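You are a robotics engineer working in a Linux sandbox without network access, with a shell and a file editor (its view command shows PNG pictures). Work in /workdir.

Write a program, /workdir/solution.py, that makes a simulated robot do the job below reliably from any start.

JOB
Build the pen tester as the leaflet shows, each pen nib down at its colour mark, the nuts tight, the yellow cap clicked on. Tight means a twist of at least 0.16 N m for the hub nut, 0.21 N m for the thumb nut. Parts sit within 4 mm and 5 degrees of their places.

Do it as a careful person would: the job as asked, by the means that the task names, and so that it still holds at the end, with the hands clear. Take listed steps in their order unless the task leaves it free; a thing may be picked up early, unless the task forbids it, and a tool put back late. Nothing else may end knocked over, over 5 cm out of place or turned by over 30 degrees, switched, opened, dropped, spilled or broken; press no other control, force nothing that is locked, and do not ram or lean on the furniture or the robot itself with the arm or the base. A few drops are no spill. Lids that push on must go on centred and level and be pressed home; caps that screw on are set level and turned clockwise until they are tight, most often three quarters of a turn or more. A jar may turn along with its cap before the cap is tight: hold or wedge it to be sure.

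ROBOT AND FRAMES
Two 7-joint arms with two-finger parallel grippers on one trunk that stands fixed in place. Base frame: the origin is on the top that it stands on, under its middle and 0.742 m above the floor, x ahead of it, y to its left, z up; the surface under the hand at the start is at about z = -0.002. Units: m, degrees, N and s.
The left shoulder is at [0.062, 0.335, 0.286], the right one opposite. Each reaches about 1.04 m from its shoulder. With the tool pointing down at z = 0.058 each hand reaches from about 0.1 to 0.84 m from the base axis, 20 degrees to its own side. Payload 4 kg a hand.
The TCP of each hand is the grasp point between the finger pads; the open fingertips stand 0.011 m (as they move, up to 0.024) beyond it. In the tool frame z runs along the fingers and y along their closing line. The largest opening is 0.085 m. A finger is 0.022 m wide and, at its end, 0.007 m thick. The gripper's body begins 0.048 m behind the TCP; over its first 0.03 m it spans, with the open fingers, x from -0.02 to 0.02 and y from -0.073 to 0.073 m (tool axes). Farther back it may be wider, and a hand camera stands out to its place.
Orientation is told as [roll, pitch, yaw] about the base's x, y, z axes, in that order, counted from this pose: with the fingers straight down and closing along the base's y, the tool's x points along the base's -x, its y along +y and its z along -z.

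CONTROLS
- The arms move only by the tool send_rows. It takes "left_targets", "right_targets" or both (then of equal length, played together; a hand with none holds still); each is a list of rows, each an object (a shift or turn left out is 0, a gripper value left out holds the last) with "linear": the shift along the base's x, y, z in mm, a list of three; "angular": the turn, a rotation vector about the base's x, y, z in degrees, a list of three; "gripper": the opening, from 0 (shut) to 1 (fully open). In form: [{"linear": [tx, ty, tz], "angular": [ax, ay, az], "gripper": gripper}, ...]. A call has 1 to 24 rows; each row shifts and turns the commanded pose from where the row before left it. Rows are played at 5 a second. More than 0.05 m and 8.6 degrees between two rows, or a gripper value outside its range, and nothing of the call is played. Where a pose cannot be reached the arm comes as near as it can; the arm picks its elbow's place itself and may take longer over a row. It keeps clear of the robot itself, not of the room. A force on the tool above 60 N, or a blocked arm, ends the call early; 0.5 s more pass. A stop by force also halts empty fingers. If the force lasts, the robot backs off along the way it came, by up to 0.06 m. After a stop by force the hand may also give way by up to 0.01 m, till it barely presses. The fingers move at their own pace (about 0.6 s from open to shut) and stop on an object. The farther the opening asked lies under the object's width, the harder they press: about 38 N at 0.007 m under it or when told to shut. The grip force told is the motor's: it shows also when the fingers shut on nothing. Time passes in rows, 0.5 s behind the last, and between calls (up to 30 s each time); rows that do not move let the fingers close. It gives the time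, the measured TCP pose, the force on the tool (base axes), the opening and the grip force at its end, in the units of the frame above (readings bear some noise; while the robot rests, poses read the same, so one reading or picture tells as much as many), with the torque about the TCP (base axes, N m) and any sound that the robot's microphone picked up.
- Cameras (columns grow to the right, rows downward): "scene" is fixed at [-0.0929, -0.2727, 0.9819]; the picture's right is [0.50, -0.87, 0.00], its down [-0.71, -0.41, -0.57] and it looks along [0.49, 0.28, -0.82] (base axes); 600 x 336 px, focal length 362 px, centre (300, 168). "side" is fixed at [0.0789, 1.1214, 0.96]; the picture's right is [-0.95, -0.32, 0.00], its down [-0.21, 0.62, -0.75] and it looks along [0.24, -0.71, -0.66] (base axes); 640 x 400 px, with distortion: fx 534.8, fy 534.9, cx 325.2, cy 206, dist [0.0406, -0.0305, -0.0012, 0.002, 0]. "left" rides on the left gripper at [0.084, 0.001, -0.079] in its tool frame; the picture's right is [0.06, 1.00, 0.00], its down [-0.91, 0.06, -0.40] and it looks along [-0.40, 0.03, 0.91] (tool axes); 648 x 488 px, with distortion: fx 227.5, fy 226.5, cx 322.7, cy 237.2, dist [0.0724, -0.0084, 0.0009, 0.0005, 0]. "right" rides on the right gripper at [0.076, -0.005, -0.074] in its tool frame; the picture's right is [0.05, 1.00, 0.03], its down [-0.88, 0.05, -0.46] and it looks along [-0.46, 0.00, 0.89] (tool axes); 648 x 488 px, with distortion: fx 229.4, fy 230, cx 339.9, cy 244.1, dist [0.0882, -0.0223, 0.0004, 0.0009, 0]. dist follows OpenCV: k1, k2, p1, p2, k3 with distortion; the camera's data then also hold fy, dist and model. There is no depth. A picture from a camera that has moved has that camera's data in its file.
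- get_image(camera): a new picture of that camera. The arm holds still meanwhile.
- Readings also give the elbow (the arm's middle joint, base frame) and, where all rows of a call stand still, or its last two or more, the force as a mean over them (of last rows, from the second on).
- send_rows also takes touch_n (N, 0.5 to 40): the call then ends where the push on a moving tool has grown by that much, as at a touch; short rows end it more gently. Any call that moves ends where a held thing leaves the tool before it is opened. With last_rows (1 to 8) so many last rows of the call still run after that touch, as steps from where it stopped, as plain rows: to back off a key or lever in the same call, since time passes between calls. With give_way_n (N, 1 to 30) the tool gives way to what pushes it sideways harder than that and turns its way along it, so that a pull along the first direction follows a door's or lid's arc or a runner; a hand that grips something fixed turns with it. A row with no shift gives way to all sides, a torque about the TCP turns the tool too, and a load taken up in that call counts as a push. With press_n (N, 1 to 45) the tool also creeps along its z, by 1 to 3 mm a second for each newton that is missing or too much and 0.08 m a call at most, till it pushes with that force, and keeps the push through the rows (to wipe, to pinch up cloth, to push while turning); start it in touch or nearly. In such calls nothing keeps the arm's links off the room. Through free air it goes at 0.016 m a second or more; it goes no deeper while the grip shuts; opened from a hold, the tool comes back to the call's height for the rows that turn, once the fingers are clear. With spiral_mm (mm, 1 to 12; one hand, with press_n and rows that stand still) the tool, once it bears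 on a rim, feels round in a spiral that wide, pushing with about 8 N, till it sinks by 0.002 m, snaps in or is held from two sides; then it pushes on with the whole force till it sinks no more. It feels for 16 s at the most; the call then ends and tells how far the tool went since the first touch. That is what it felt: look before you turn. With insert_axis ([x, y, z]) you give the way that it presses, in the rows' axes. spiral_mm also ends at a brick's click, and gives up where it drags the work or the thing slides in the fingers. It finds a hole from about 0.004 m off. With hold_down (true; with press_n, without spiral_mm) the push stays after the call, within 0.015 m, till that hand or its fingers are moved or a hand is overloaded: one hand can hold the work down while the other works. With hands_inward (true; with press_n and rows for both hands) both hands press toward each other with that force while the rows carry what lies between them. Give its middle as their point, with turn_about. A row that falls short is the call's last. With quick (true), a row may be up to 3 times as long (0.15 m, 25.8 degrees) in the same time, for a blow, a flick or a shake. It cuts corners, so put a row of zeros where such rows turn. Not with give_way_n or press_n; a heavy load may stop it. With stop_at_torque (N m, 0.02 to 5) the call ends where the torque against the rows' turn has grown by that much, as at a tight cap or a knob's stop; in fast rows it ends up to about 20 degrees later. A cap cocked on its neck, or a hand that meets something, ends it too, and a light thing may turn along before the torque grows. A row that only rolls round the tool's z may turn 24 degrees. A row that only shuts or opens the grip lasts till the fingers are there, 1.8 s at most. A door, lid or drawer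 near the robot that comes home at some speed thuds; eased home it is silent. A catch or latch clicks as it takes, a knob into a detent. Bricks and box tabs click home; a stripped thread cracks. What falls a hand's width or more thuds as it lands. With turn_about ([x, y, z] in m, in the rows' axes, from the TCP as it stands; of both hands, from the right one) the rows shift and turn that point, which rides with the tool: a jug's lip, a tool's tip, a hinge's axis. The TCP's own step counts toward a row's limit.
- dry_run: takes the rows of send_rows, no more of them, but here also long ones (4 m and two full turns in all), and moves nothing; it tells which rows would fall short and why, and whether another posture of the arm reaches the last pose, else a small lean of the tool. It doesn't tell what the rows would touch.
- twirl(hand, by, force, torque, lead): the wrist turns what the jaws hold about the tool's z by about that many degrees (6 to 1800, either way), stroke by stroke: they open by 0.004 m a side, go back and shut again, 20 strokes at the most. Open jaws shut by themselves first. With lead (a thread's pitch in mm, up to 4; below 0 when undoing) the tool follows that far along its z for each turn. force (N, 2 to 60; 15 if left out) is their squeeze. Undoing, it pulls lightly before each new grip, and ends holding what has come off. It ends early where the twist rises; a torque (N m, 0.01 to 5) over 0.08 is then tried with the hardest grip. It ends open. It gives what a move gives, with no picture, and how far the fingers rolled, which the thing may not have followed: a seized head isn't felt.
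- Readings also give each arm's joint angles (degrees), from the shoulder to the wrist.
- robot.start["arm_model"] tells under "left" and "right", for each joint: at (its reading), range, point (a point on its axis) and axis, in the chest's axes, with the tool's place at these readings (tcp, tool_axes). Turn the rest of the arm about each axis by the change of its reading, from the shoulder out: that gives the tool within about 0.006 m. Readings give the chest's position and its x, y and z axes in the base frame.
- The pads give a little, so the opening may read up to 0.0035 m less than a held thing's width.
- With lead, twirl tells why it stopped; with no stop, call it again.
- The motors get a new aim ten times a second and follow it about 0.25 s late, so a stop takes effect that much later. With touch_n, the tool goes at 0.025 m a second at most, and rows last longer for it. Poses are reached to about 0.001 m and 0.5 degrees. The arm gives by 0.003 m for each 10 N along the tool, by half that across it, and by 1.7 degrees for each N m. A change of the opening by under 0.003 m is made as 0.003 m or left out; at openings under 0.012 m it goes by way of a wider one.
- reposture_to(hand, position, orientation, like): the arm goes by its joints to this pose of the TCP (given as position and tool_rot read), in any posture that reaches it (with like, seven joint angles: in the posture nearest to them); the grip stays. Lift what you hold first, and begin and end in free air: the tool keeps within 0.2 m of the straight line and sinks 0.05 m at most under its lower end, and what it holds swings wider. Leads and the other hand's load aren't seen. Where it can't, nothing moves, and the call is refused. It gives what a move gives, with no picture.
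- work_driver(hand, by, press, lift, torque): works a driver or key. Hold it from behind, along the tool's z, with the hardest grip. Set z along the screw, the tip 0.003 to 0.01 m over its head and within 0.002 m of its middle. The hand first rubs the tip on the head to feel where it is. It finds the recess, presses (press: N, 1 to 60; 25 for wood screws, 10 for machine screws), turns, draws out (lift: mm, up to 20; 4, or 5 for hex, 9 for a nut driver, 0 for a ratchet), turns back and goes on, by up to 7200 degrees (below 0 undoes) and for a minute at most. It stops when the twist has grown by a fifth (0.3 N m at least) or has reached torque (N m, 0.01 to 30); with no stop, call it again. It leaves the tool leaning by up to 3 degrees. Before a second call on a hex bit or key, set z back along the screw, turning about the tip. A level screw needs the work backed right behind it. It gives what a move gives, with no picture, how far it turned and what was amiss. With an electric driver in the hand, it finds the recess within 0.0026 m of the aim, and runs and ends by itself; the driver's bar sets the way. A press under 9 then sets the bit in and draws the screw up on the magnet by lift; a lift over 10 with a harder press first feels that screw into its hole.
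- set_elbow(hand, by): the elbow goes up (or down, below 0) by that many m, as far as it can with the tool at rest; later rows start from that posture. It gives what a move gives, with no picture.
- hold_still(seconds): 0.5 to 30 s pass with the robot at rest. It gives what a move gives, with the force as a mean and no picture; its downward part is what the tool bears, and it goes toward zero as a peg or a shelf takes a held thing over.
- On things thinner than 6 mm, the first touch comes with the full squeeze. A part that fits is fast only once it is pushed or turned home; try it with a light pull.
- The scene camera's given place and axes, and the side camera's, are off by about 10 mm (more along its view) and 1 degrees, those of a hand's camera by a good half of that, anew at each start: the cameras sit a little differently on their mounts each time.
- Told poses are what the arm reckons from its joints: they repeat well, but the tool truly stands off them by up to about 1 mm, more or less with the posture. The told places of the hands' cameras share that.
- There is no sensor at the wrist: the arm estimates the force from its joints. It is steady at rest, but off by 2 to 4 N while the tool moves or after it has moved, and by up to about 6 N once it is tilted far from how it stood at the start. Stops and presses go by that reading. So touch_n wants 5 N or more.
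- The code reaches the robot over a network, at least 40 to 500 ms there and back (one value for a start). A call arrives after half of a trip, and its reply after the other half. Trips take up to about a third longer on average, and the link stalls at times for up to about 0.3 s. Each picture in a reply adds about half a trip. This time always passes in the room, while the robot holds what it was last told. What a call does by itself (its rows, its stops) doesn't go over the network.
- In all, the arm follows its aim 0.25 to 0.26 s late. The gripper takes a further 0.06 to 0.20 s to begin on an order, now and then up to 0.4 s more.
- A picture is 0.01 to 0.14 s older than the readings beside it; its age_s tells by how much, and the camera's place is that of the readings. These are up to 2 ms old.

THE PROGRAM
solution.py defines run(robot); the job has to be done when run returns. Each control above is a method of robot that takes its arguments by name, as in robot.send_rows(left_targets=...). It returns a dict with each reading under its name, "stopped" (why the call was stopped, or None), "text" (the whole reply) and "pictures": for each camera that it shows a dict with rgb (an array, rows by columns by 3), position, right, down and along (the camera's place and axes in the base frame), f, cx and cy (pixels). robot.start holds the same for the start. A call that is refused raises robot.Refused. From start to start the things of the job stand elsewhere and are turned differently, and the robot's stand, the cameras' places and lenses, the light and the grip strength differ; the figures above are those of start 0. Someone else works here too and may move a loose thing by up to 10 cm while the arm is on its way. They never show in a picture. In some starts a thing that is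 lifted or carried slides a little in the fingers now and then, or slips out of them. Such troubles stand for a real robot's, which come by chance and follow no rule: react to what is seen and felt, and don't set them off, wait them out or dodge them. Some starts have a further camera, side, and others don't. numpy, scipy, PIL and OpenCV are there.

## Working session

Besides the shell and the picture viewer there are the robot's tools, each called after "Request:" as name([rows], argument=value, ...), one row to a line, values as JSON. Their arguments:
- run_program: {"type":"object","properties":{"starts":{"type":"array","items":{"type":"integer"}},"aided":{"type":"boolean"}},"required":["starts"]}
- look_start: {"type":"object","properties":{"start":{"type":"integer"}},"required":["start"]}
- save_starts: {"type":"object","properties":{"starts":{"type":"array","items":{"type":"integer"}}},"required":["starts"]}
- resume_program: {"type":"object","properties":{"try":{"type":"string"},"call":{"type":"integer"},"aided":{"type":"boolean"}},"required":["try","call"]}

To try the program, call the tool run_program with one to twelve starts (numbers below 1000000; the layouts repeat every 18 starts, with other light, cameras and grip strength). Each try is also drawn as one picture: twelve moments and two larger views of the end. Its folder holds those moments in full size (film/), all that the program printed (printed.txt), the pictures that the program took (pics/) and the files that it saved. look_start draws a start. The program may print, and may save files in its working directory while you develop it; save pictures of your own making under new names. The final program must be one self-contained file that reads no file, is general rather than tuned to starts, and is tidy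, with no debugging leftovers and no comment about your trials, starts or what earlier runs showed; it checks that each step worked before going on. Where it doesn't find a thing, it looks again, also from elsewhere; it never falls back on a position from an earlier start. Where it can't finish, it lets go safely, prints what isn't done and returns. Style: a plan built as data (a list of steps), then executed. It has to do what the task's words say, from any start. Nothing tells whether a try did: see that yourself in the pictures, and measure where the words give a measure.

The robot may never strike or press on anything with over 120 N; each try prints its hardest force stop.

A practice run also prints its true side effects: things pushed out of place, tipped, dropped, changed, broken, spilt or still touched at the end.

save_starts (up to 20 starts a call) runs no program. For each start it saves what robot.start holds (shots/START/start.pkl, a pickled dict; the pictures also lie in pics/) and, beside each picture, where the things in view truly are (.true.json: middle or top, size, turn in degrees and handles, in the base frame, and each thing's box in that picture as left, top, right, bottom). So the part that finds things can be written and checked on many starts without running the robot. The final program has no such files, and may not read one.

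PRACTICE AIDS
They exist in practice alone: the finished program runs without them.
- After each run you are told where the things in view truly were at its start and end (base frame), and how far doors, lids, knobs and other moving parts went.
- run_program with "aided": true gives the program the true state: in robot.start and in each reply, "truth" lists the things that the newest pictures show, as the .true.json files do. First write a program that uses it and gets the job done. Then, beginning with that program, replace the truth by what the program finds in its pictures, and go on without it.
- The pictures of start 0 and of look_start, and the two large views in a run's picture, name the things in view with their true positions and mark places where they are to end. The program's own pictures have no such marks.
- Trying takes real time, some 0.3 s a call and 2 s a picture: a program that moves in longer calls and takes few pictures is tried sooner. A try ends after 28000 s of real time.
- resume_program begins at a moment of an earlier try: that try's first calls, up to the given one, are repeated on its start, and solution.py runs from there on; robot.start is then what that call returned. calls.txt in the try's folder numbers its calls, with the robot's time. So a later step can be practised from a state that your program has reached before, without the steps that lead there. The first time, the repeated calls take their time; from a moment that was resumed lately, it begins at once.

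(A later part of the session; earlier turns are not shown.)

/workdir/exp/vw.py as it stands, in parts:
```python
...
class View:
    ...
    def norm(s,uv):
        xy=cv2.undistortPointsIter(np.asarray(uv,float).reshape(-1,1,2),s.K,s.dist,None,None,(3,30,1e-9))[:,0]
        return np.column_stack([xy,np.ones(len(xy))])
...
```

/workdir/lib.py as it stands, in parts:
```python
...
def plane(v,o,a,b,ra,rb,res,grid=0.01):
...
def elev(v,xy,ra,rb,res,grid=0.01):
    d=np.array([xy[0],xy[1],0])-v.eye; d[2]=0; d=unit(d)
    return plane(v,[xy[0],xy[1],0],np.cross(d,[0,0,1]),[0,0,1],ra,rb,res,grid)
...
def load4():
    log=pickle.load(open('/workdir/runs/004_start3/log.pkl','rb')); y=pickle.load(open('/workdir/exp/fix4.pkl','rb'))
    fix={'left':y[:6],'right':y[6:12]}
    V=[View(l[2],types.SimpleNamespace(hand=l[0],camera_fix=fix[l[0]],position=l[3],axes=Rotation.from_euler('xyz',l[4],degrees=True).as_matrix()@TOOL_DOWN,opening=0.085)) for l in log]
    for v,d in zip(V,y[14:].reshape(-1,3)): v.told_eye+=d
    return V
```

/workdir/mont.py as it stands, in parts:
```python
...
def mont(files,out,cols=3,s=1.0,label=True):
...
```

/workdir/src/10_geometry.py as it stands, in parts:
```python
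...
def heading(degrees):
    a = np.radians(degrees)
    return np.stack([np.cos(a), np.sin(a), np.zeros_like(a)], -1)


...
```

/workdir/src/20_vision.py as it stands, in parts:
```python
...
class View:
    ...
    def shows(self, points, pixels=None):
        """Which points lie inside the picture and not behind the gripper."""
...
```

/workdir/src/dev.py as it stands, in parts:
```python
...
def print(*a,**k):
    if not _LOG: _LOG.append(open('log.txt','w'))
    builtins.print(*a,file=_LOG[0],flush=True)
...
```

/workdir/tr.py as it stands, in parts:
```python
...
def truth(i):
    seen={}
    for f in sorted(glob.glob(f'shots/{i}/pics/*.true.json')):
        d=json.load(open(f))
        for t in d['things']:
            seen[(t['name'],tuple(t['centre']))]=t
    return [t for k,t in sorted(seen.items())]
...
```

```bash
cd /workdir; cat src/30_arm.py src/dev.py lib.py mont.py tr.py; cat exp/t3.py
```

```text
# ---------------------------------------------------------------------------
# Moving one arm
# ---------------------------------------------------------------------------

class Setback(Exception):
    """An action did not work; the step may be tried again."""


def straight(a, b, step=0.015, turn=6.0):
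    """Poses on the straight way from a (left out) to b."""
    way = np.array(b, float) - a
    way[3] = wrap(way[3])
    count = max(1, math.ceil(max(np.linalg.norm(way[:3]) / step, np.linalg.norm(way[3:]) / turn)))
    return a + np.linspace(0, 1, count + 1)[1:, None] * way


def to_polar(hand, pose):
    """A pose as seen from the shoulder: bearing, radius, height, the wrist's twist and tilt."""
    out = pose[:3] - SHOULDER[hand]
    twist = wrap(pose[3] - bearing(out) - 180)
    joint = -SIDE[hand] * posture(hand, pose)[0][6]
    return np.array([bearing(out), np.hypot(*out[:2]), pose[2], joint + wrap(twist - joint), pose[4]])


def from_polar(hand, polar):
    poses = np.array(polar, float)
    poses[..., 3] = wrap(poses[..., 3] + poses[..., 0] + 180)
    poses[..., :2] = (SHOULDER[hand] + poses[..., 1:2] * heading(poses[..., 0]))[..., :2]
    return poses


def swing(hand, stops):
    """Poses through the given polar stops, close enough together to be played as rows."""
    poses = []
    for a, b in itertools.pairwise(np.array(stops, float)):
        way = b - a
        length = math.hypot(math.radians(way[0]) * max(a[1], b[1]), way[1], way[2])
        turn = max(math.hypot(way[0] + way[3], way[4]), abs(way[0]), abs(way[3]))
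        count = max(1, math.ceil(max(length / 0.035, turn / 8.0)))
        poses.append(from_polar(hand, a + np.linspace(0, 1, count + 1)[1:, None] * way))
    return np.concatenate(poses)


def find_route(hand, start, goal, balls, solids):
    """The lowest of some plain routes that keeps well clear of the solids, or None."""
    def gaps(poses):
        return clearance(*arm_balls(hand, poses, balls), solids)

    a, b = to_polar(hand, start), to_polar(hand, goal)
    ends = np.array([start, goal])
    end_gaps, end_slack = gaps(ends), min(0.0, posture(hand, ends)[3].min())
    best, best_spare = None, -0.6 * TRAVEL_GAP
    for height in [0.0, *np.arange(max(a[2], b[2]), 0.47, 0.035)]:
        up, over = (np.array([*p[:2], max(p[2], height), *p[3:]]) for p in (a, b))
        vias = [[], [[*up[:3], *over[3:]]], [[*over[:3], *up[3:]]]]
        for radius in (0.3, 0.42, 0.22):
            vias.append([[up[0], radius, up[2], up[3], 0], [over[0], radius, over[2], over[3], 0]])
        for radius in (0.3, 0.42):
            middle = (up[0] + over[0]) / 3
            vias.append([[middle, radius, *up[2:]], [middle, radius, *over[2:]]])
        for via in vias:
            poses = swing(hand, [a, up, *via, over, b])
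            if posture(hand, poses)[3].min() < end_slack - 1.0:
                continue
            away = np.linalg.norm((poses[:, None] - ends)[..., :3], axis=-1)
            wanted = np.minimum(TRAVEL_GAP, (0.8 * end_gaps + 0.1 * away).min(1))
            found = gaps(poses)
            spare = (found - wanted).min()
            if spare >= 0:
                return poses
            if spare > best_spare + 0.001 and (found > np.minimum(0.4 * wanted, wanted - 0.002)).all():
                best, best_spare = poses, spare
    return best


class Arm:
    """One arm with its gripper and camera. `pose` is where it was last told to be."""

    def __init__(self, robot, hand):
        self.robot, self.hand, self.reply = robot, hand, robot.start
        self.camera_fix = np.zeros(6)
        self.load = np.zeros((0, 4))
        self.resync()

    def read(self, name):
        return np.array(self.reply[f"{self.hand}_{name}"], float)

    @property
    def position(self):
        return self.read("position")

    @property
    def axes(self):
        return Rotation.from_euler("xyz", self.read("tool_rot"), degrees=True).as_matrix() @ TOOL_DOWN

    @property
    def opening(self):
        return float(self.read("grip_width"))

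    def balls(self):
        return np.concatenate([hand_balls(self.opening), self.load])

    def resync(self):
        """Take the measured pose for the commanded one, as after a call that stopped by itself."""
        _, tilt, yaw = self.read("tool_rot")
        self.pose, self.aim_axes = np.array([*self.position, yaw, tilt]), self.axes

    def call(self, name, **arguments):
        try:
            self.reply = getattr(self.robot, name)(**arguments)
        except self.robot.Refused as refusal:
            raise Setback(f"{name} was refused: {refusal}") from None
        return self.reply

    def send(self, rows, **options):
        return self.call("send_rows", **{f"{self.hand}_targets": rows}, **options)

    def rows_to(self, poses):
        places = np.concatenate([self.pose[None, :3], poses[:, :3]])
        axes = np.concatenate([self.aim_axes[None], tool_axes(poses)])
        turns = Rotation.from_matrix(axes[1:] @ axes[:-1].transpose(0, 2, 1)).as_rotvec(degrees=True)
        return [{"linear": (1000 * shift).round(3).tolist(), "angular": turn.round(4).tolist()}
                for shift, turn in zip(np.diff(places, axis=0), turns)]

    def play(self, poses, opening=None, **options):
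        """Go through the poses. False if the arm was stopped or fell short."""
        for first in range(0, len(poses), 24):
            part = poses[first:first + 24]
            rows = self.rows_to(part)
            if opening is not None and first == 0:
                rows[0]["gripper"] = min(1.0, opening / FULL_OPENING)
            self.send(rows, **options)
            if not self.arrived(part[-1]):
                return False
        return True

    def arrived(self, pose):
        if self.reply["stopped"] or np.linalg.norm(self.position - pose[:3]) > 0.006:
            self.resync()
            return False
        self.pose, self.aim_axes = pose.copy(), tool_axes(pose)
        return True

    def line(self, pose, step=0.015, **options):
        return self.play(straight(self.pose, pose, step), **options)

    def set_opening(self, opening):
        self.send([{"gripper": min(1.0, opening / FULL_OPENING)}])

    def reposture(self, pose):
        """Go to a pose in free air by the joints, ending with the elbow up."""
        self.call("reposture_to", hand=self.hand, position=pose[:3].tolist(),
                  orientation=[0.0, float(pose[4]), float(wrap(pose[3]))],
                  like=posture(self.hand, pose)[0].tolist())
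        return self.arrived(pose)

    def travel(self, goal, solids):
        route = find_route(self.hand, self.pose, goal, self.balls(), solids)
        if route is None:
            raise Setback("no clear way for the arm")
        if not self.play(route):
            raise Setback("the arm was stopped on its way")
        q, elbow, _, _ = posture(self.hand, goal)
        if np.linalg.norm(elbow - self.read("elbow")) > 0.05 or np.abs(q - self.read("joint angles")).max() > 40:
            self.reposture(goal)

    def picture(self):
        return View(self.robot.get_image(camera=self.hand)["pictures"][self.hand], self)




# ----- development harness (not part of the final program) -----
import pickle, time, traceback, zlib
np.set_printoptions(suppress=True, precision=4, linewidth=220)
import builtins
_LOG=[]
def print(*a,**k):
    if not _LOG: _LOG.append(open('log.txt','w'))
    builtins.print(*a,file=_LOG[0],flush=True)
class Recorder:
    def __init__(s, robot):
        s.robot=robot; s.start=robot.start; s.Refused=robot.Refused; s.log=[('start',{},robot.start)]; s.truth=robot.start.get('truth'); s.n=0; s.t=0
    def __getattr__(s,name):
        if name.startswith('__'): raise AttributeError(name)
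        def f(**k):
            s.n+=1
            try: r=getattr(s.robot,name)(**k)
            except s.Refused as e:
                s.log.append((name,k,str(e))); print(f'  #{s.n} {name} REFUSED {e}'); raise
            s.log.append((name,k,r))
            if name=='get_image': s.truth=r.get('truth'); print(f'  #{s.n} pic {k["camera"]}')
            elif name=='dry_run': print(f'  #{s.n} dry {r["text"][:200]}')
            else:
                h=k.get('hand') or ('left' if 'left_targets' in k else 'right'); s.t=r['t']
                rows=k.get(h+'_targets',[])
                d=np.sum([x.get('linear',[0,0,0]) for x in rows],0) if rows else ''
                o={a:b for a,b in k.items() if not a.endswith('targets') and a not in('hand','like','position','orientation')}
                g=[round(x['gripper']*85,1) for x in rows if 'gripper' in x][:1]
                extra=[l for l in r['text'].split('\n') if not l.startswith(('t:','left','right','chest'))]
                print(f"  #{s.n} t{r['t']} {h[0]} {name if name!='send_rows' else len(rows)} {np.round(d,1) if rows else ''} {g or ''} {o or ''} -> {r[h+'_position']} {r[h+'_tool_rot']} F{r[h+'_wrist_force']} M{r[h+'_moment'][2]} w{r[h+'_grip_width']} g{r[h+'_finger_force']} q{np.round(r[h+'_joint angles']).astype(int).tolist()} {extra or ''}")
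            return r
        return f
_run=run
def run(robot):
    global REC
    REC=Recorder(robot); t=time.time(); c=time.process_time()
    try: _run(REC)
    except Exception: print(traceback.format_exc()); builtins.print(traceback.format_exc()[-600:])
    finally:
        pickle.dump(REC.log,open('log.pkl','wb')); builtins.print('real',round(time.time()-t),'cpu',round(time.process_time()-c))
import glob,pickle,sys,time,types
for _f in sorted(glob.glob('/workdir/src/[0-9]*.py')): exec(compile(open(_f).read(),_f,'exec'))
np.set_printoptions(suppress=True,precision=4,linewidth=200)
from mont import mont
def plane(v,o,a,b,ra,rb,res,grid=0.01):
    A=np.arange(ra[0],ra[1],res);B=np.arange(rb[1],rb[0],-res)
    P=np.array(o)+A[None,:,None]*np.array(a)+B[:,None,None]*np.array(b)
    uv=v.project(P).astype(np.float32)
    im=cv2.remap(v.rgb[:,:,::-1].copy(),uv[...,0],uv[...,1],cv2.INTER_CUBIC)
    im=(255*(im/255.)**0.7).astype(np.uint8); o=im.copy()
    for g in np.arange(np.ceil(ra[0]/grid),ra[1]/grid):
        x=int(round((g*grid-ra[0])/res)); cv2.line(o,(x,0),(x,9999),(0,255,255))
        if g%2==0: cv2.putText(im,str(int(round(g*grid*1000))),(x-8,10),0,0.35,(0,0,255))
    for g in np.arange(np.ceil(rb[0]/grid),rb[1]/grid):
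        x=int(round((rb[1]-g*grid)/res)); cv2.line(o,(0,x),(9999,x),(0,255,255)); cv2.putText(im,str(int(round(g*grid*1000))),(0,x+3),0,0.35,(0,0,255))
    return cv2.addWeighted(im,0.85,o,0.15,0)
def elev(v,xy,ra,rb,res,grid=0.01):
    d=np.array([xy[0],xy[1],0])-v.eye; d[2]=0; d=unit(d)
    return plane(v,[xy[0],xy[1],0],np.cross(d,[0,0,1]),[0,0,1],ra,rb,res,grid)
def crop(v,P,half=40,z=4,pts=None):
    c=v.project(np.array(P,float)); M=np.array([[z,0,half*z-c[0]*z],[0,z,half*z-c[1]*z]])
    im=cv2.warpAffine(v.rgb[:,:,::-1].copy(),M,(int(2*half*z),)*2,flags=cv2.INTER_CUBIC)
    if pts is not None:
        for u,s in zip((v.project(pts)-c+half)*z,v.shows(pts)): cv2.circle(im,(int(round(u[0])),int(round(u[1]))),0,(0,255,0) if s else (0,0,255),1)
    return im
def load4():
    log=pickle.load(open('/workdir/runs/004_start3/log.pkl','rb')); y=pickle.load(open('/workdir/exp/fix4.pkl','rb'))
    fix={'left':y[:6],'right':y[6:12]}
    V=[View(l[2],types.SimpleNamespace(hand=l[0],camera_fix=fix[l[0]],position=l[3],axes=Rotation.from_euler('xyz',l[4],degrees=True).as_matrix()@TOOL_DOWN,opening=0.085)) for l in log]
    for v,d in zip(V,y[14:].reshape(-1,3)): v.told_eye+=d
    return V
import sys,cv2,numpy as np
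def mont(files,out,cols=3,s=1.0,label=True):
    ims=[cv2.imread(f) if isinstance(f,str) else f for f in files]
    ims=[cv2.resize(i,None,fx=s,fy=s,interpolation=cv2.INTER_CUBIC if s>1 else cv2.INTER_AREA) for i in ims]
    H=max(i.shape[0] for i in ims);W=max(i.shape[1] for i in ims)
    rows=(len(ims)+cols-1)//cols
    o=np.zeros((H*rows,W*min(cols,len(ims)),3),np.uint8)
    for k,i in enumerate(ims):
        if label and isinstance(files[k],str): cv2.putText(i,files[k].split('/')[-1][:-4],(4,i.shape[0]-6),0,0.5,(0,255,255),1)
        o[k//cols*H:k//cols*H+i.shape[0],k%cols*W:k%cols*W+i.shape[1]]=i
    cv2.imwrite(out,o)
if __name__=='__main__':
    mont(sys.argv[3:],'/workdir/view/m.png',int(sys.argv[1]),float(sys.argv[2]))
import json,glob,numpy as np
def truth(i):
    seen={}
    for f in sorted(glob.glob(f'shots/{i}/pics/*.true.json')):
        d=json.load(open(f))
        for t in d['things']:
            seen[(t['name'],tuple(t['centre']))]=t
    return [t for k,t in sorted(seen.items())]
if __name__=='__main__':
  import pickle
  for i in range(18):
    T=truth(i); s=pickle.load(open(f'shots/{i}/start.pkl','rb'))
    sc=[t['size'][0] for t in T if t['name']=='pen bridge']
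    print('==',i,sc,T[0]['foot_top_z'][0],list(s['pictures']),s['left_position'],s['left_tool_rot'],s['right_position'],s['right_tool_rot'])
    print('   ',s['left_joint angles'],s['right_joint angles'])
    print('   ','; '.join(f"{t['name'].split()[-1]} {t['centre'][0]:.2f},{t['centre'][1]:.2f}"+(f" T{t['tilt']}" if t['tilt']>2 else '')+(f" Y{t['yaw']}" if 'bridge' in t['name'] else '') for t in T))
from lib import *
V=load4()
f=lambda p,e:rectangle(p[:3],turned(p[3]),p[4],p[5])
for sel in (range(0,15),range(15,21),range(0,21)):
    p,q=fit_outline([V[i] for i in sel],f,[0.3275,0.256,0.035,-92.3,0.318,0.2115],[.01,.01,.01,2,.01,.01],(4,2,1.5,1)); print(p,q)
B=p;A=turned(p[3])
for n,g in (('L',[0.3331,0.39,0.142]),('C',[0.3271,0.2562,0.0855]),('R',[0.322,0.1215,0.142]),('S',[0.2486,0.1664,0.073])):
    p,q=fit_outline([V[i] for i in range(15,21)],lambda p,e:circle(p[:3],p[3],count=16),[*g,0.0036],[.002,.002,.002,.001],(1.5,1,1)); print(n,(p[:3]-B[:3])@A,p[3],q)
def radial(v,c,rmax,n=''):
    r=np.arange(0.001,rmax,0.0001); P=c+r[:,None,None]*heading(np.arange(0,360,3.))
    im=sample(v.smooth,v.project(P)); g=np.median(np.linalg.norm(im[4:]-im[:-4],axis=-1),1)
    print('  radial',n,[(round(r[i+2]*1000/1.076,1),int(g[i])) for i in range(2,len(g)-2) if g[i]==g[max(0,i-4):i+5].max() and g[i]>2.5])
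def at(v,uv,z):
    e,a=v.place(v.fix); d=v.rays(np.array([uv],float))[0]@a.T; return e+d*(z-e[2])/d[2]
ims=[]
for n,g,r,vs in (('bearing',[0.39,-0.021,0.009],0.0194,(23,26,18,27)),('wheel',[0.324,0.025,0.024],0.015,(23,26,27,34)),('pillar',[0.288,0.063,0.0767],0.0125,(23,25,26,34)),('bush',[0.306,-0.228,0.0326],0.016,(24,28,8,9)),('hub',at(V[28],(361,204),0.011),0.017,(28,24,8,9)),('thumb',at(V[27],(368,183),0.009),0.016,(27,24,28,34)),('platehub',[0.229,0.521,0.022],0.016,(22,21,20,15)),('weight',[0.163,0.213,0.022],0.0145,(16,19,18,17)),('cap',[0.476,0.191,0.013],0.009,(18,16,17,19)),('pen',[0.455,0.511,0.15],0.008,(21,0,1,2,3,4))):
    vs=[V[i] for i in vs]
    p,q=fit_outline(vs,lambda p,e:circle(p[:3],p[3]),[*g,r],[.003,.003,.003,.002],(3,2,1.5,1)); print(n,p,'r',round(p[3]/1.076,4),'h',round((p[2]+0.004)/1.076,4),round(q,2)); radial(vs[0],p[:3],0.025 if n!='platehub' else 0.02)
    for v in vs[:2]: ims.append(crop(v,p[:3],45,4,circle(p[:3],p[3])[0]))
mont(ims,'view/a.png',5)
p,q=fit_outline([V[i] for i in (22,21,20,15)],lambda p,e:circle(p[:3],p[3]),[0.229,0.521,0.002,0.097],[.003]*4);print('plate',p,q); radial(V[22],p[:3],0.1)
def br(p,e):
    A=turned(p[3]); return joined([rectangle(p[:3],A,p[4],p[5])]+[circle(p[:3]+A[:,0]*p[6+i],p[11+(0<i<4)]) for i in range(5)])
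p,q=fit_outline([V[i] for i in (23,25,27,34,17,35)],br,[0.168,0.008,0.009,-94,0.308,0.047,-.1345,-.084,-.046,.063,.1345,.006,.012],[.003]*3+[1]+[.003]*9,(6,4,3,2,1.5,1));print('bridge',p[:4],p[4:]/1.076,q)
mont([plane(V[25],p[:3],heading(p[3]),heading(p[3]+90),(-.17,.17),(-.04,.04),0.0002),plane(V[34],p[:3]+heading(p[3]+90)*p[5]/2,heading(p[3]),UP,(-.17,.17),(-.025,.015),0.0002)],'view/b.png',1)
```

```bash
cd /workdir; PYTHONPATH=$PYTHONPATH:/workdir python3 exp/t3.py
```

```text
[  0.3274   0.256    0.0331 -92.4671   0.3214   0.2134] 0.5296905901828611
[  0.3275   0.2557   0.0317 -92.4869   0.3231   0.215 ] 0.5060964302834784
[  0.3274   0.2559   0.0329 -92.4582   0.3215   0.2136] 0.5092518089283602
L [-0.1342 -0.0006  0.1083] 0.003703084866387078 0.3643832206726074
C [-0.0001 -0.0001  0.0533] 0.0033416335834613024 0.7102747559547424
R [ 0.1344 -0.0004  0.109 ] 0.003596679220730487 0.43960845470428467
S [ 0.0927 -0.0753  0.0395] 0.003485948005942377 0.7792840003967285
bearing [ 0.3909 -0.02    0.0081  0.0195] r 0.0181 h 0.0113 0.61
  radial  [(np.float64(2.5), 4), (np.float64(5.7), 23), (np.float64(6.5), 16), (np.float64(18.0), 16), (np.float64(20.3), 3), (np.float64(21.1), 3), (np.float64(22.3), 2)]
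wheel [0.3239 0.0258 0.0248 0.0162] r 0.0151 h 0.0268 0.98
  radial  [(np.float64(5.4), 40), (np.float64(15.1), 37), (np.float64(19.7), 8)]
pillar [0.2879 0.064  0.077  0.0128] r 0.0119 h 0.0752 0.93
  radial  [(np.float64(6.1), 61), (np.float64(11.9), 55)]
bush [ 0.3059 -0.2279  0.0334  0.0158] r 0.0147 h 0.0348 0.79
  radial  [(np.float64(5.8), 2), (np.float64(7.7), 16), (np.float64(8.6), 17), (np.float64(9.9), 16), (np.float64(14.4), 11)]
hub [ 0.4255 -0.2571  0.0101  0.0172] r 0.016 h 0.0131 0.64
  radial  [(np.float64(4.5), 16), (np.float64(16.2), 9), (np.float64(17.9), 2), (np.float64(18.7), 3), (np.float64(20.5), 2)]
thumb [ 0.2727 -0.1495  0.0107  0.016 ] r 0.0149 h 0.0136 0.61
  radial  [(np.float64(4.5), 16), (np.float64(5.4), 10), (np.float64(15.1), 18), (np.float64(18.0), 3), (np.float64(18.8), 3), (np.float64(19.5), 2)]
platehub [0.2291 0.5215 0.0218 0.0168] r 0.0156 h 0.024 0.8
  radial  [(np.float64(2.5), 7), (np.float64(4.9), 28), (np.float64(5.9), 28), (np.float64(15.8), 15)]
weight [0.1635 0.2129 0.0218 0.0141] r 0.0131 h 0.024 0.92
  radial  [(np.float64(13.0), 8)]
cap [0.4765 0.1916 0.0136 0.0084] r 0.0078 h 0.0164 0.72
  radial  [(np.float64(7.7), 12)]
pen [0.457  0.5112 0.1497 0.0086] r 0.008 h 0.1428 0.7
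  radial  [(np.float64(7.9), 18)]
plate [0.229  0.5216 0.0024 0.0967] 0.9247009068319242
  radial  [(np.float64(4.6), 29), (np.float64(7.3), 8), (np.float64(15.8), 2), (np.float64(18.2), 4), (np.float64(18.9), 3), (np.float64(19.6), 3), (np.float64(21.3), 3), (np.float64(23.1), 3), (np.float64(39.2), 18), (np.float64(41.3), 18), (np.float64(58.3), 18), (np.float64(60.5), 18), (np.float64(77.4), 15), (np.float64(79.6), 14), (np.float64(90.0), 22)]
bridge [  0.1689   0.009    0.0094 -94.1983] [ 0.2859  0.0442 -0.1247 -0.0781 -0.0401  0.0589  0.125   0.0059  0.0119] 0.8346387430440035
```

View /workdir/view/a.png

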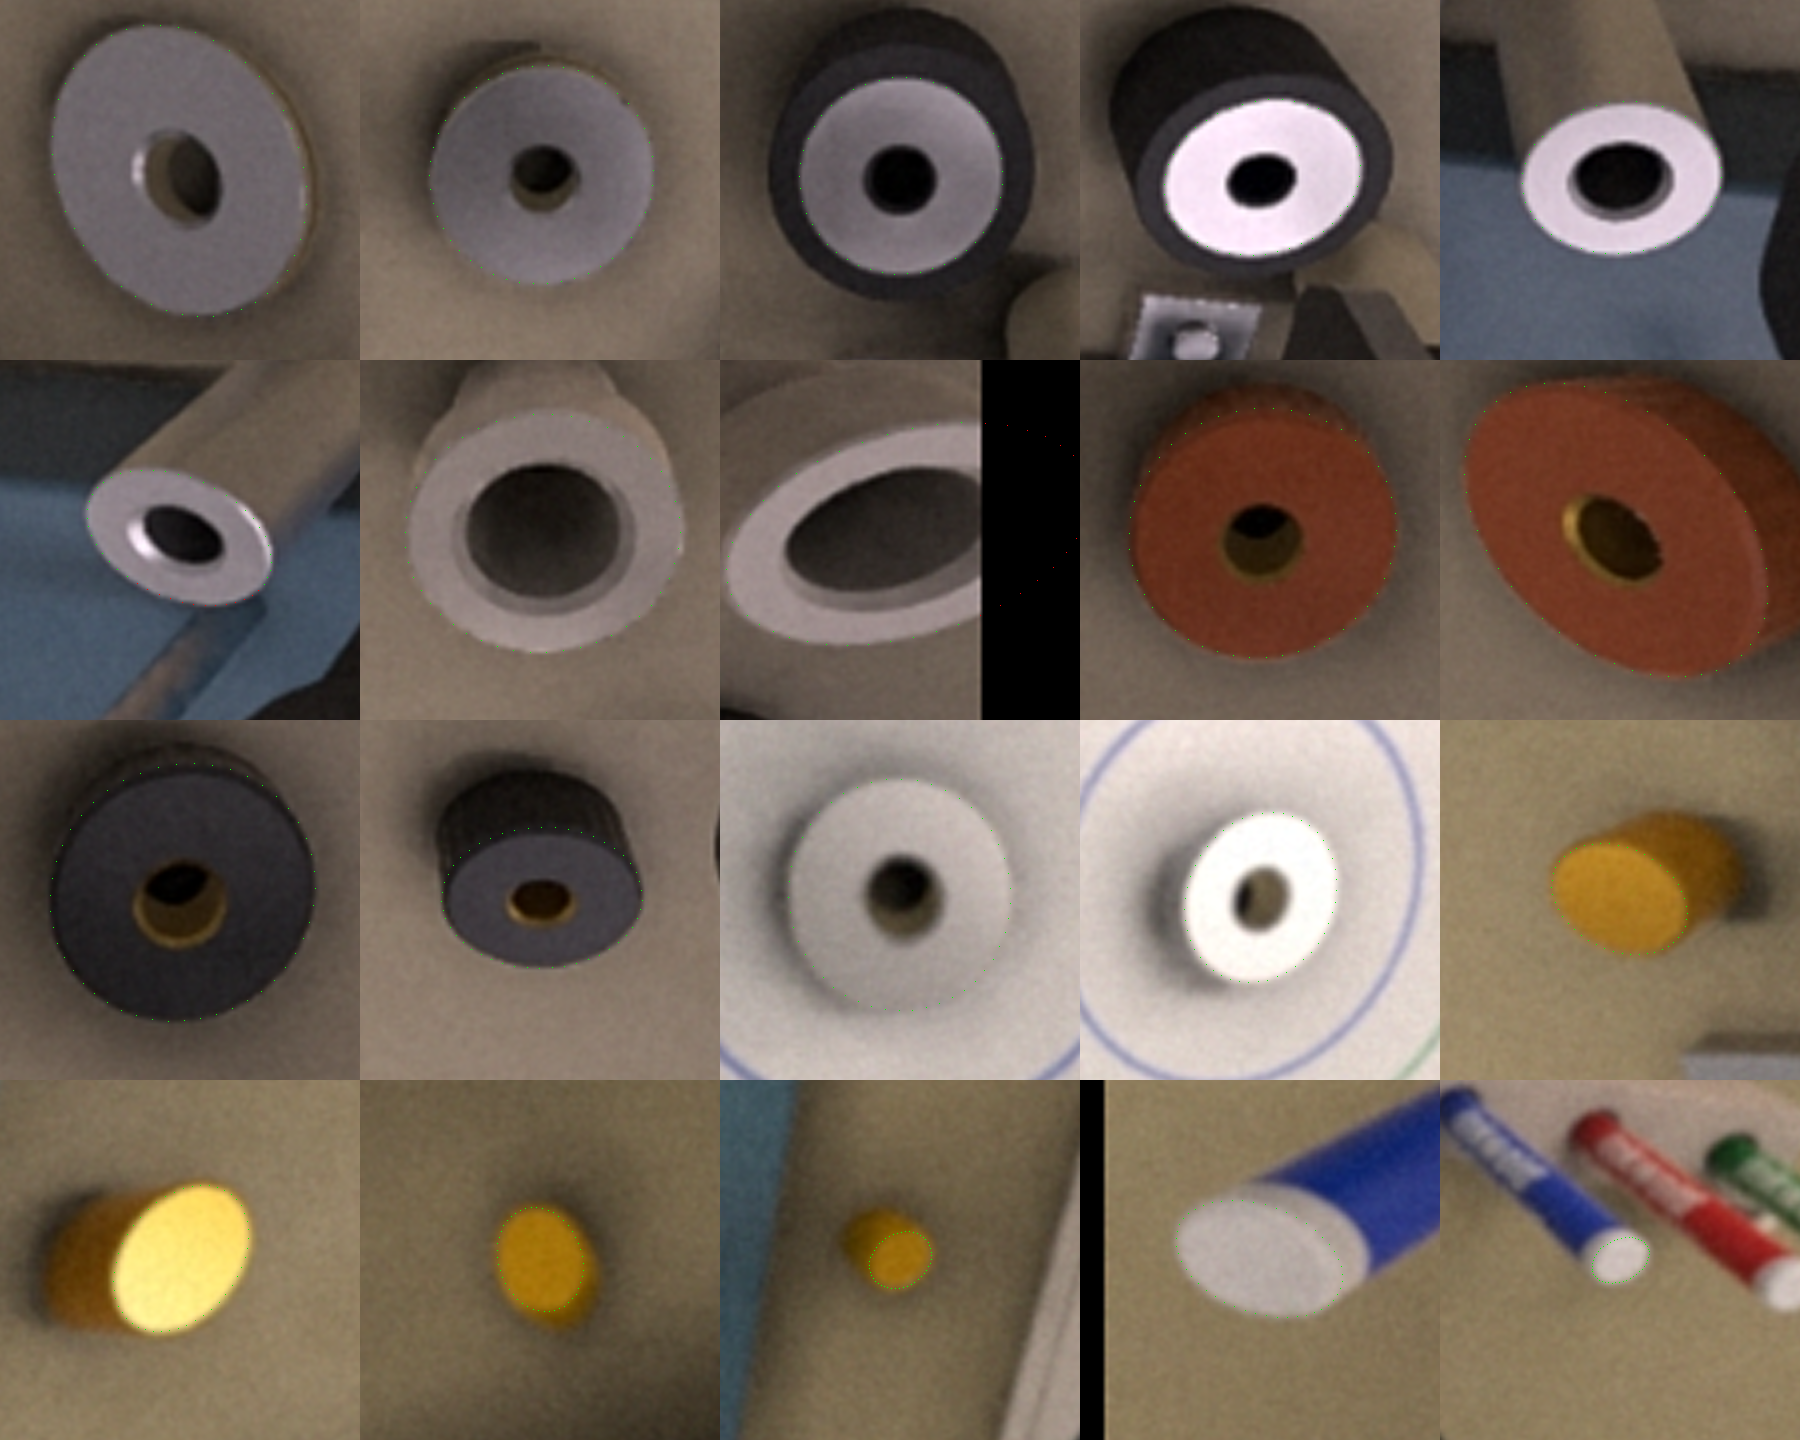

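View /workdir/view/b.png

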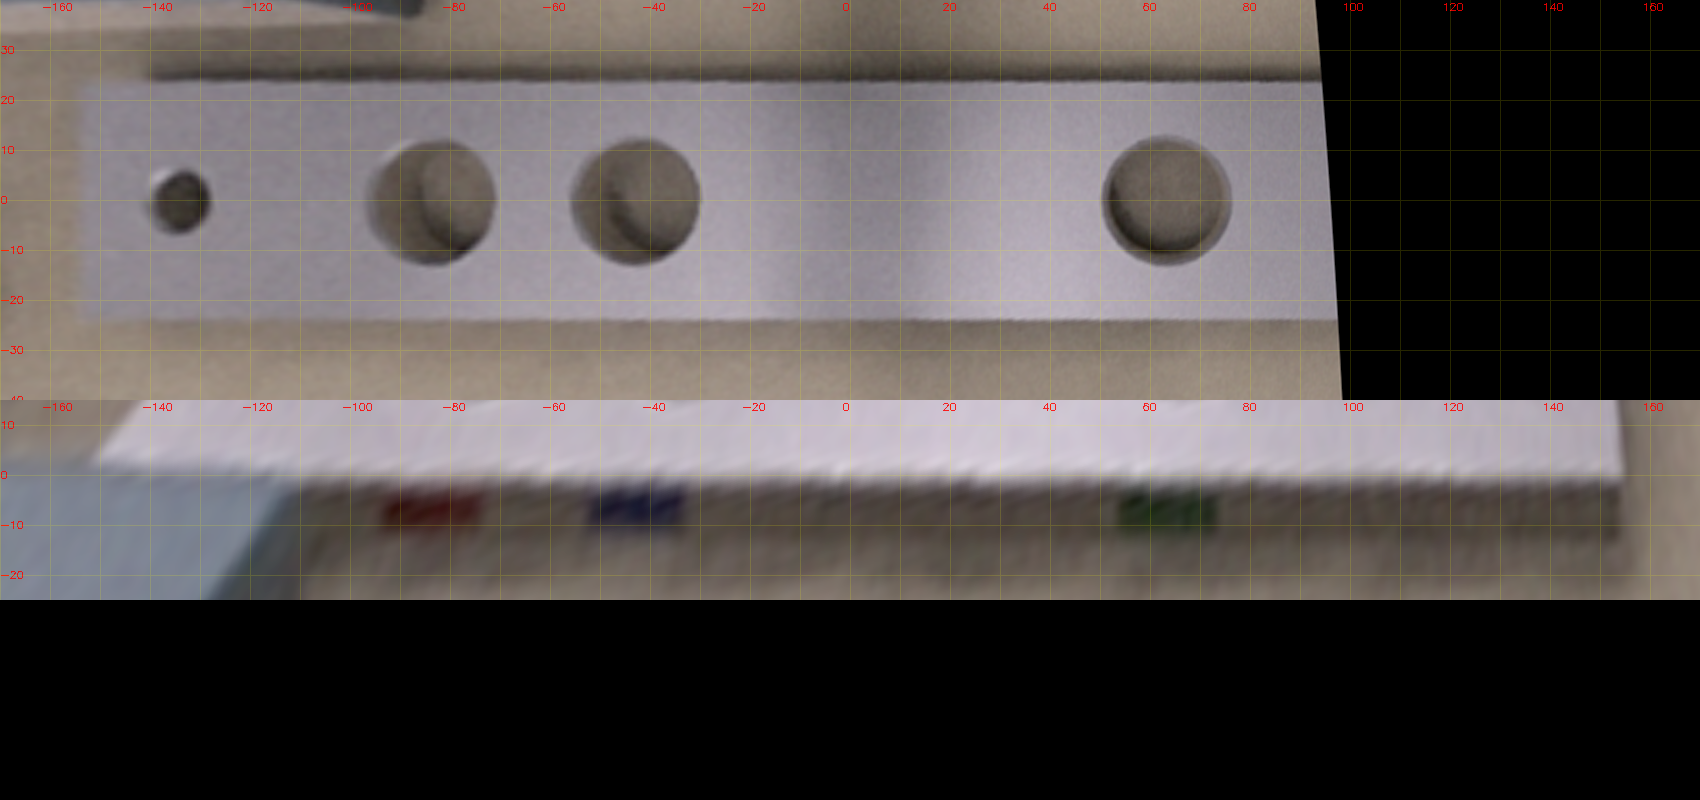

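```bash
cd /workdir; cat > t.py <<'E'
from lib import *
from tr import truth
V=load4()
for t in truth(3): print(t['name'],t['centre'],t['size'],t['yaw'],t['foot_top_z'])
print(pickle.load(open('exp/fix4.pkl','rb'))[:14])
ims=[]
def best(P,n):
    P=np.array(P); sc=[(np.hypot(*(v.eye-P)[:2])/np.linalg.norm(v.eye-P)**2*v.shows(P[None])[0]) for v in V]; return [V[i] for i in np.argsort(sc)[::-1][:n]]
for v in best([0.3059,-0.2279,0.02],4): ims.append(elev(v,(0.3059,-0.2279),(-.03,.03),(-.02,.05),0.00015))
for v in best([0.457,0.56,0.03],4): ims.append(plane(v,[0.457,0.566,0.04],heading(-92.46),heading(-2.46),(-.12,.12),(-.14,.14),0.0006))
mont(ims,'view/a.png',4)
E
python3 t.py
```

```text
drive wheel [0.324, 0.025, 0.01] [0.043, 0.043, 0.028] -153.0 [-0.004, 0.024]
guide bush [0.306, -0.228, 0.015] [0.032, 0.032, 0.037] 48.0 [-0.004, 0.033]
guide bush [0.306, 0.804, 0.015] [0.032, 0.032, 0.037] -106.0 [-0.004, 0.033]
guide bush [0.497, 0.674, 0.015] [0.032, 0.032, 0.037] -78.0 [-0.004, 0.033]
pen bridge [0.168, 0.008, 0.003] [0.308, 0.047, 0.013] -94.0 [-0.004, 0.009]
pen weight [-0.002, 0.104, 0.009] [0.03, 0.03, 0.026] 150.0 [-0.004, 0.022]
pen weight [0.055, 0.6, 0.009] [0.03, 0.03, 0.026] 101.0 [-0.004, 0.022]
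pen weight [0.163, 0.213, 0.009] [0.03, 0.03, 0.026] 79.0 [-0.004, 0.022]
pillar [0.288, 0.063, 0.037] [0.026, 0.026, 0.081] 157.0 [-0.004, 0.077]
pillar [0.448, 0.015, 0.037] [0.026, 0.026, 0.081] 69.0 [-0.004, 0.077]
shaft cap [0.476, 0.191, 0.005] [0.019, 0.019, 0.017] 130.0 [-0.004, 0.014]
test pen [0.455, 0.511, 0.076] [0.017, 0.017, 0.148] -92.0 [0.002, 0.15]
test pen [0.458, 0.57, 0.076] [0.017, 0.017, 0.148] -92.0 [0.002, 0.15]
test pen [0.46, 0.629, 0.076] [0.017, 0.017, 0.148] -92.0 [0.002, 0.15]
test plate [0.229, 0.521, 0.009] [0.194, 0.194, 0.026] 43.0 [-0.004, 0.022]
thrust bearing [0.39, -0.021, 0.003] [0.039, 0.039, 0.013] -128.0 [-0.004, 0.009]
[ 0.0014  0.0042 -0.0117  0.0014  0.004  -0.0038 -0.0049  0.0049 -0.0082 -0.0017  0.0014  0.0016 -0.     -0.    ]
```

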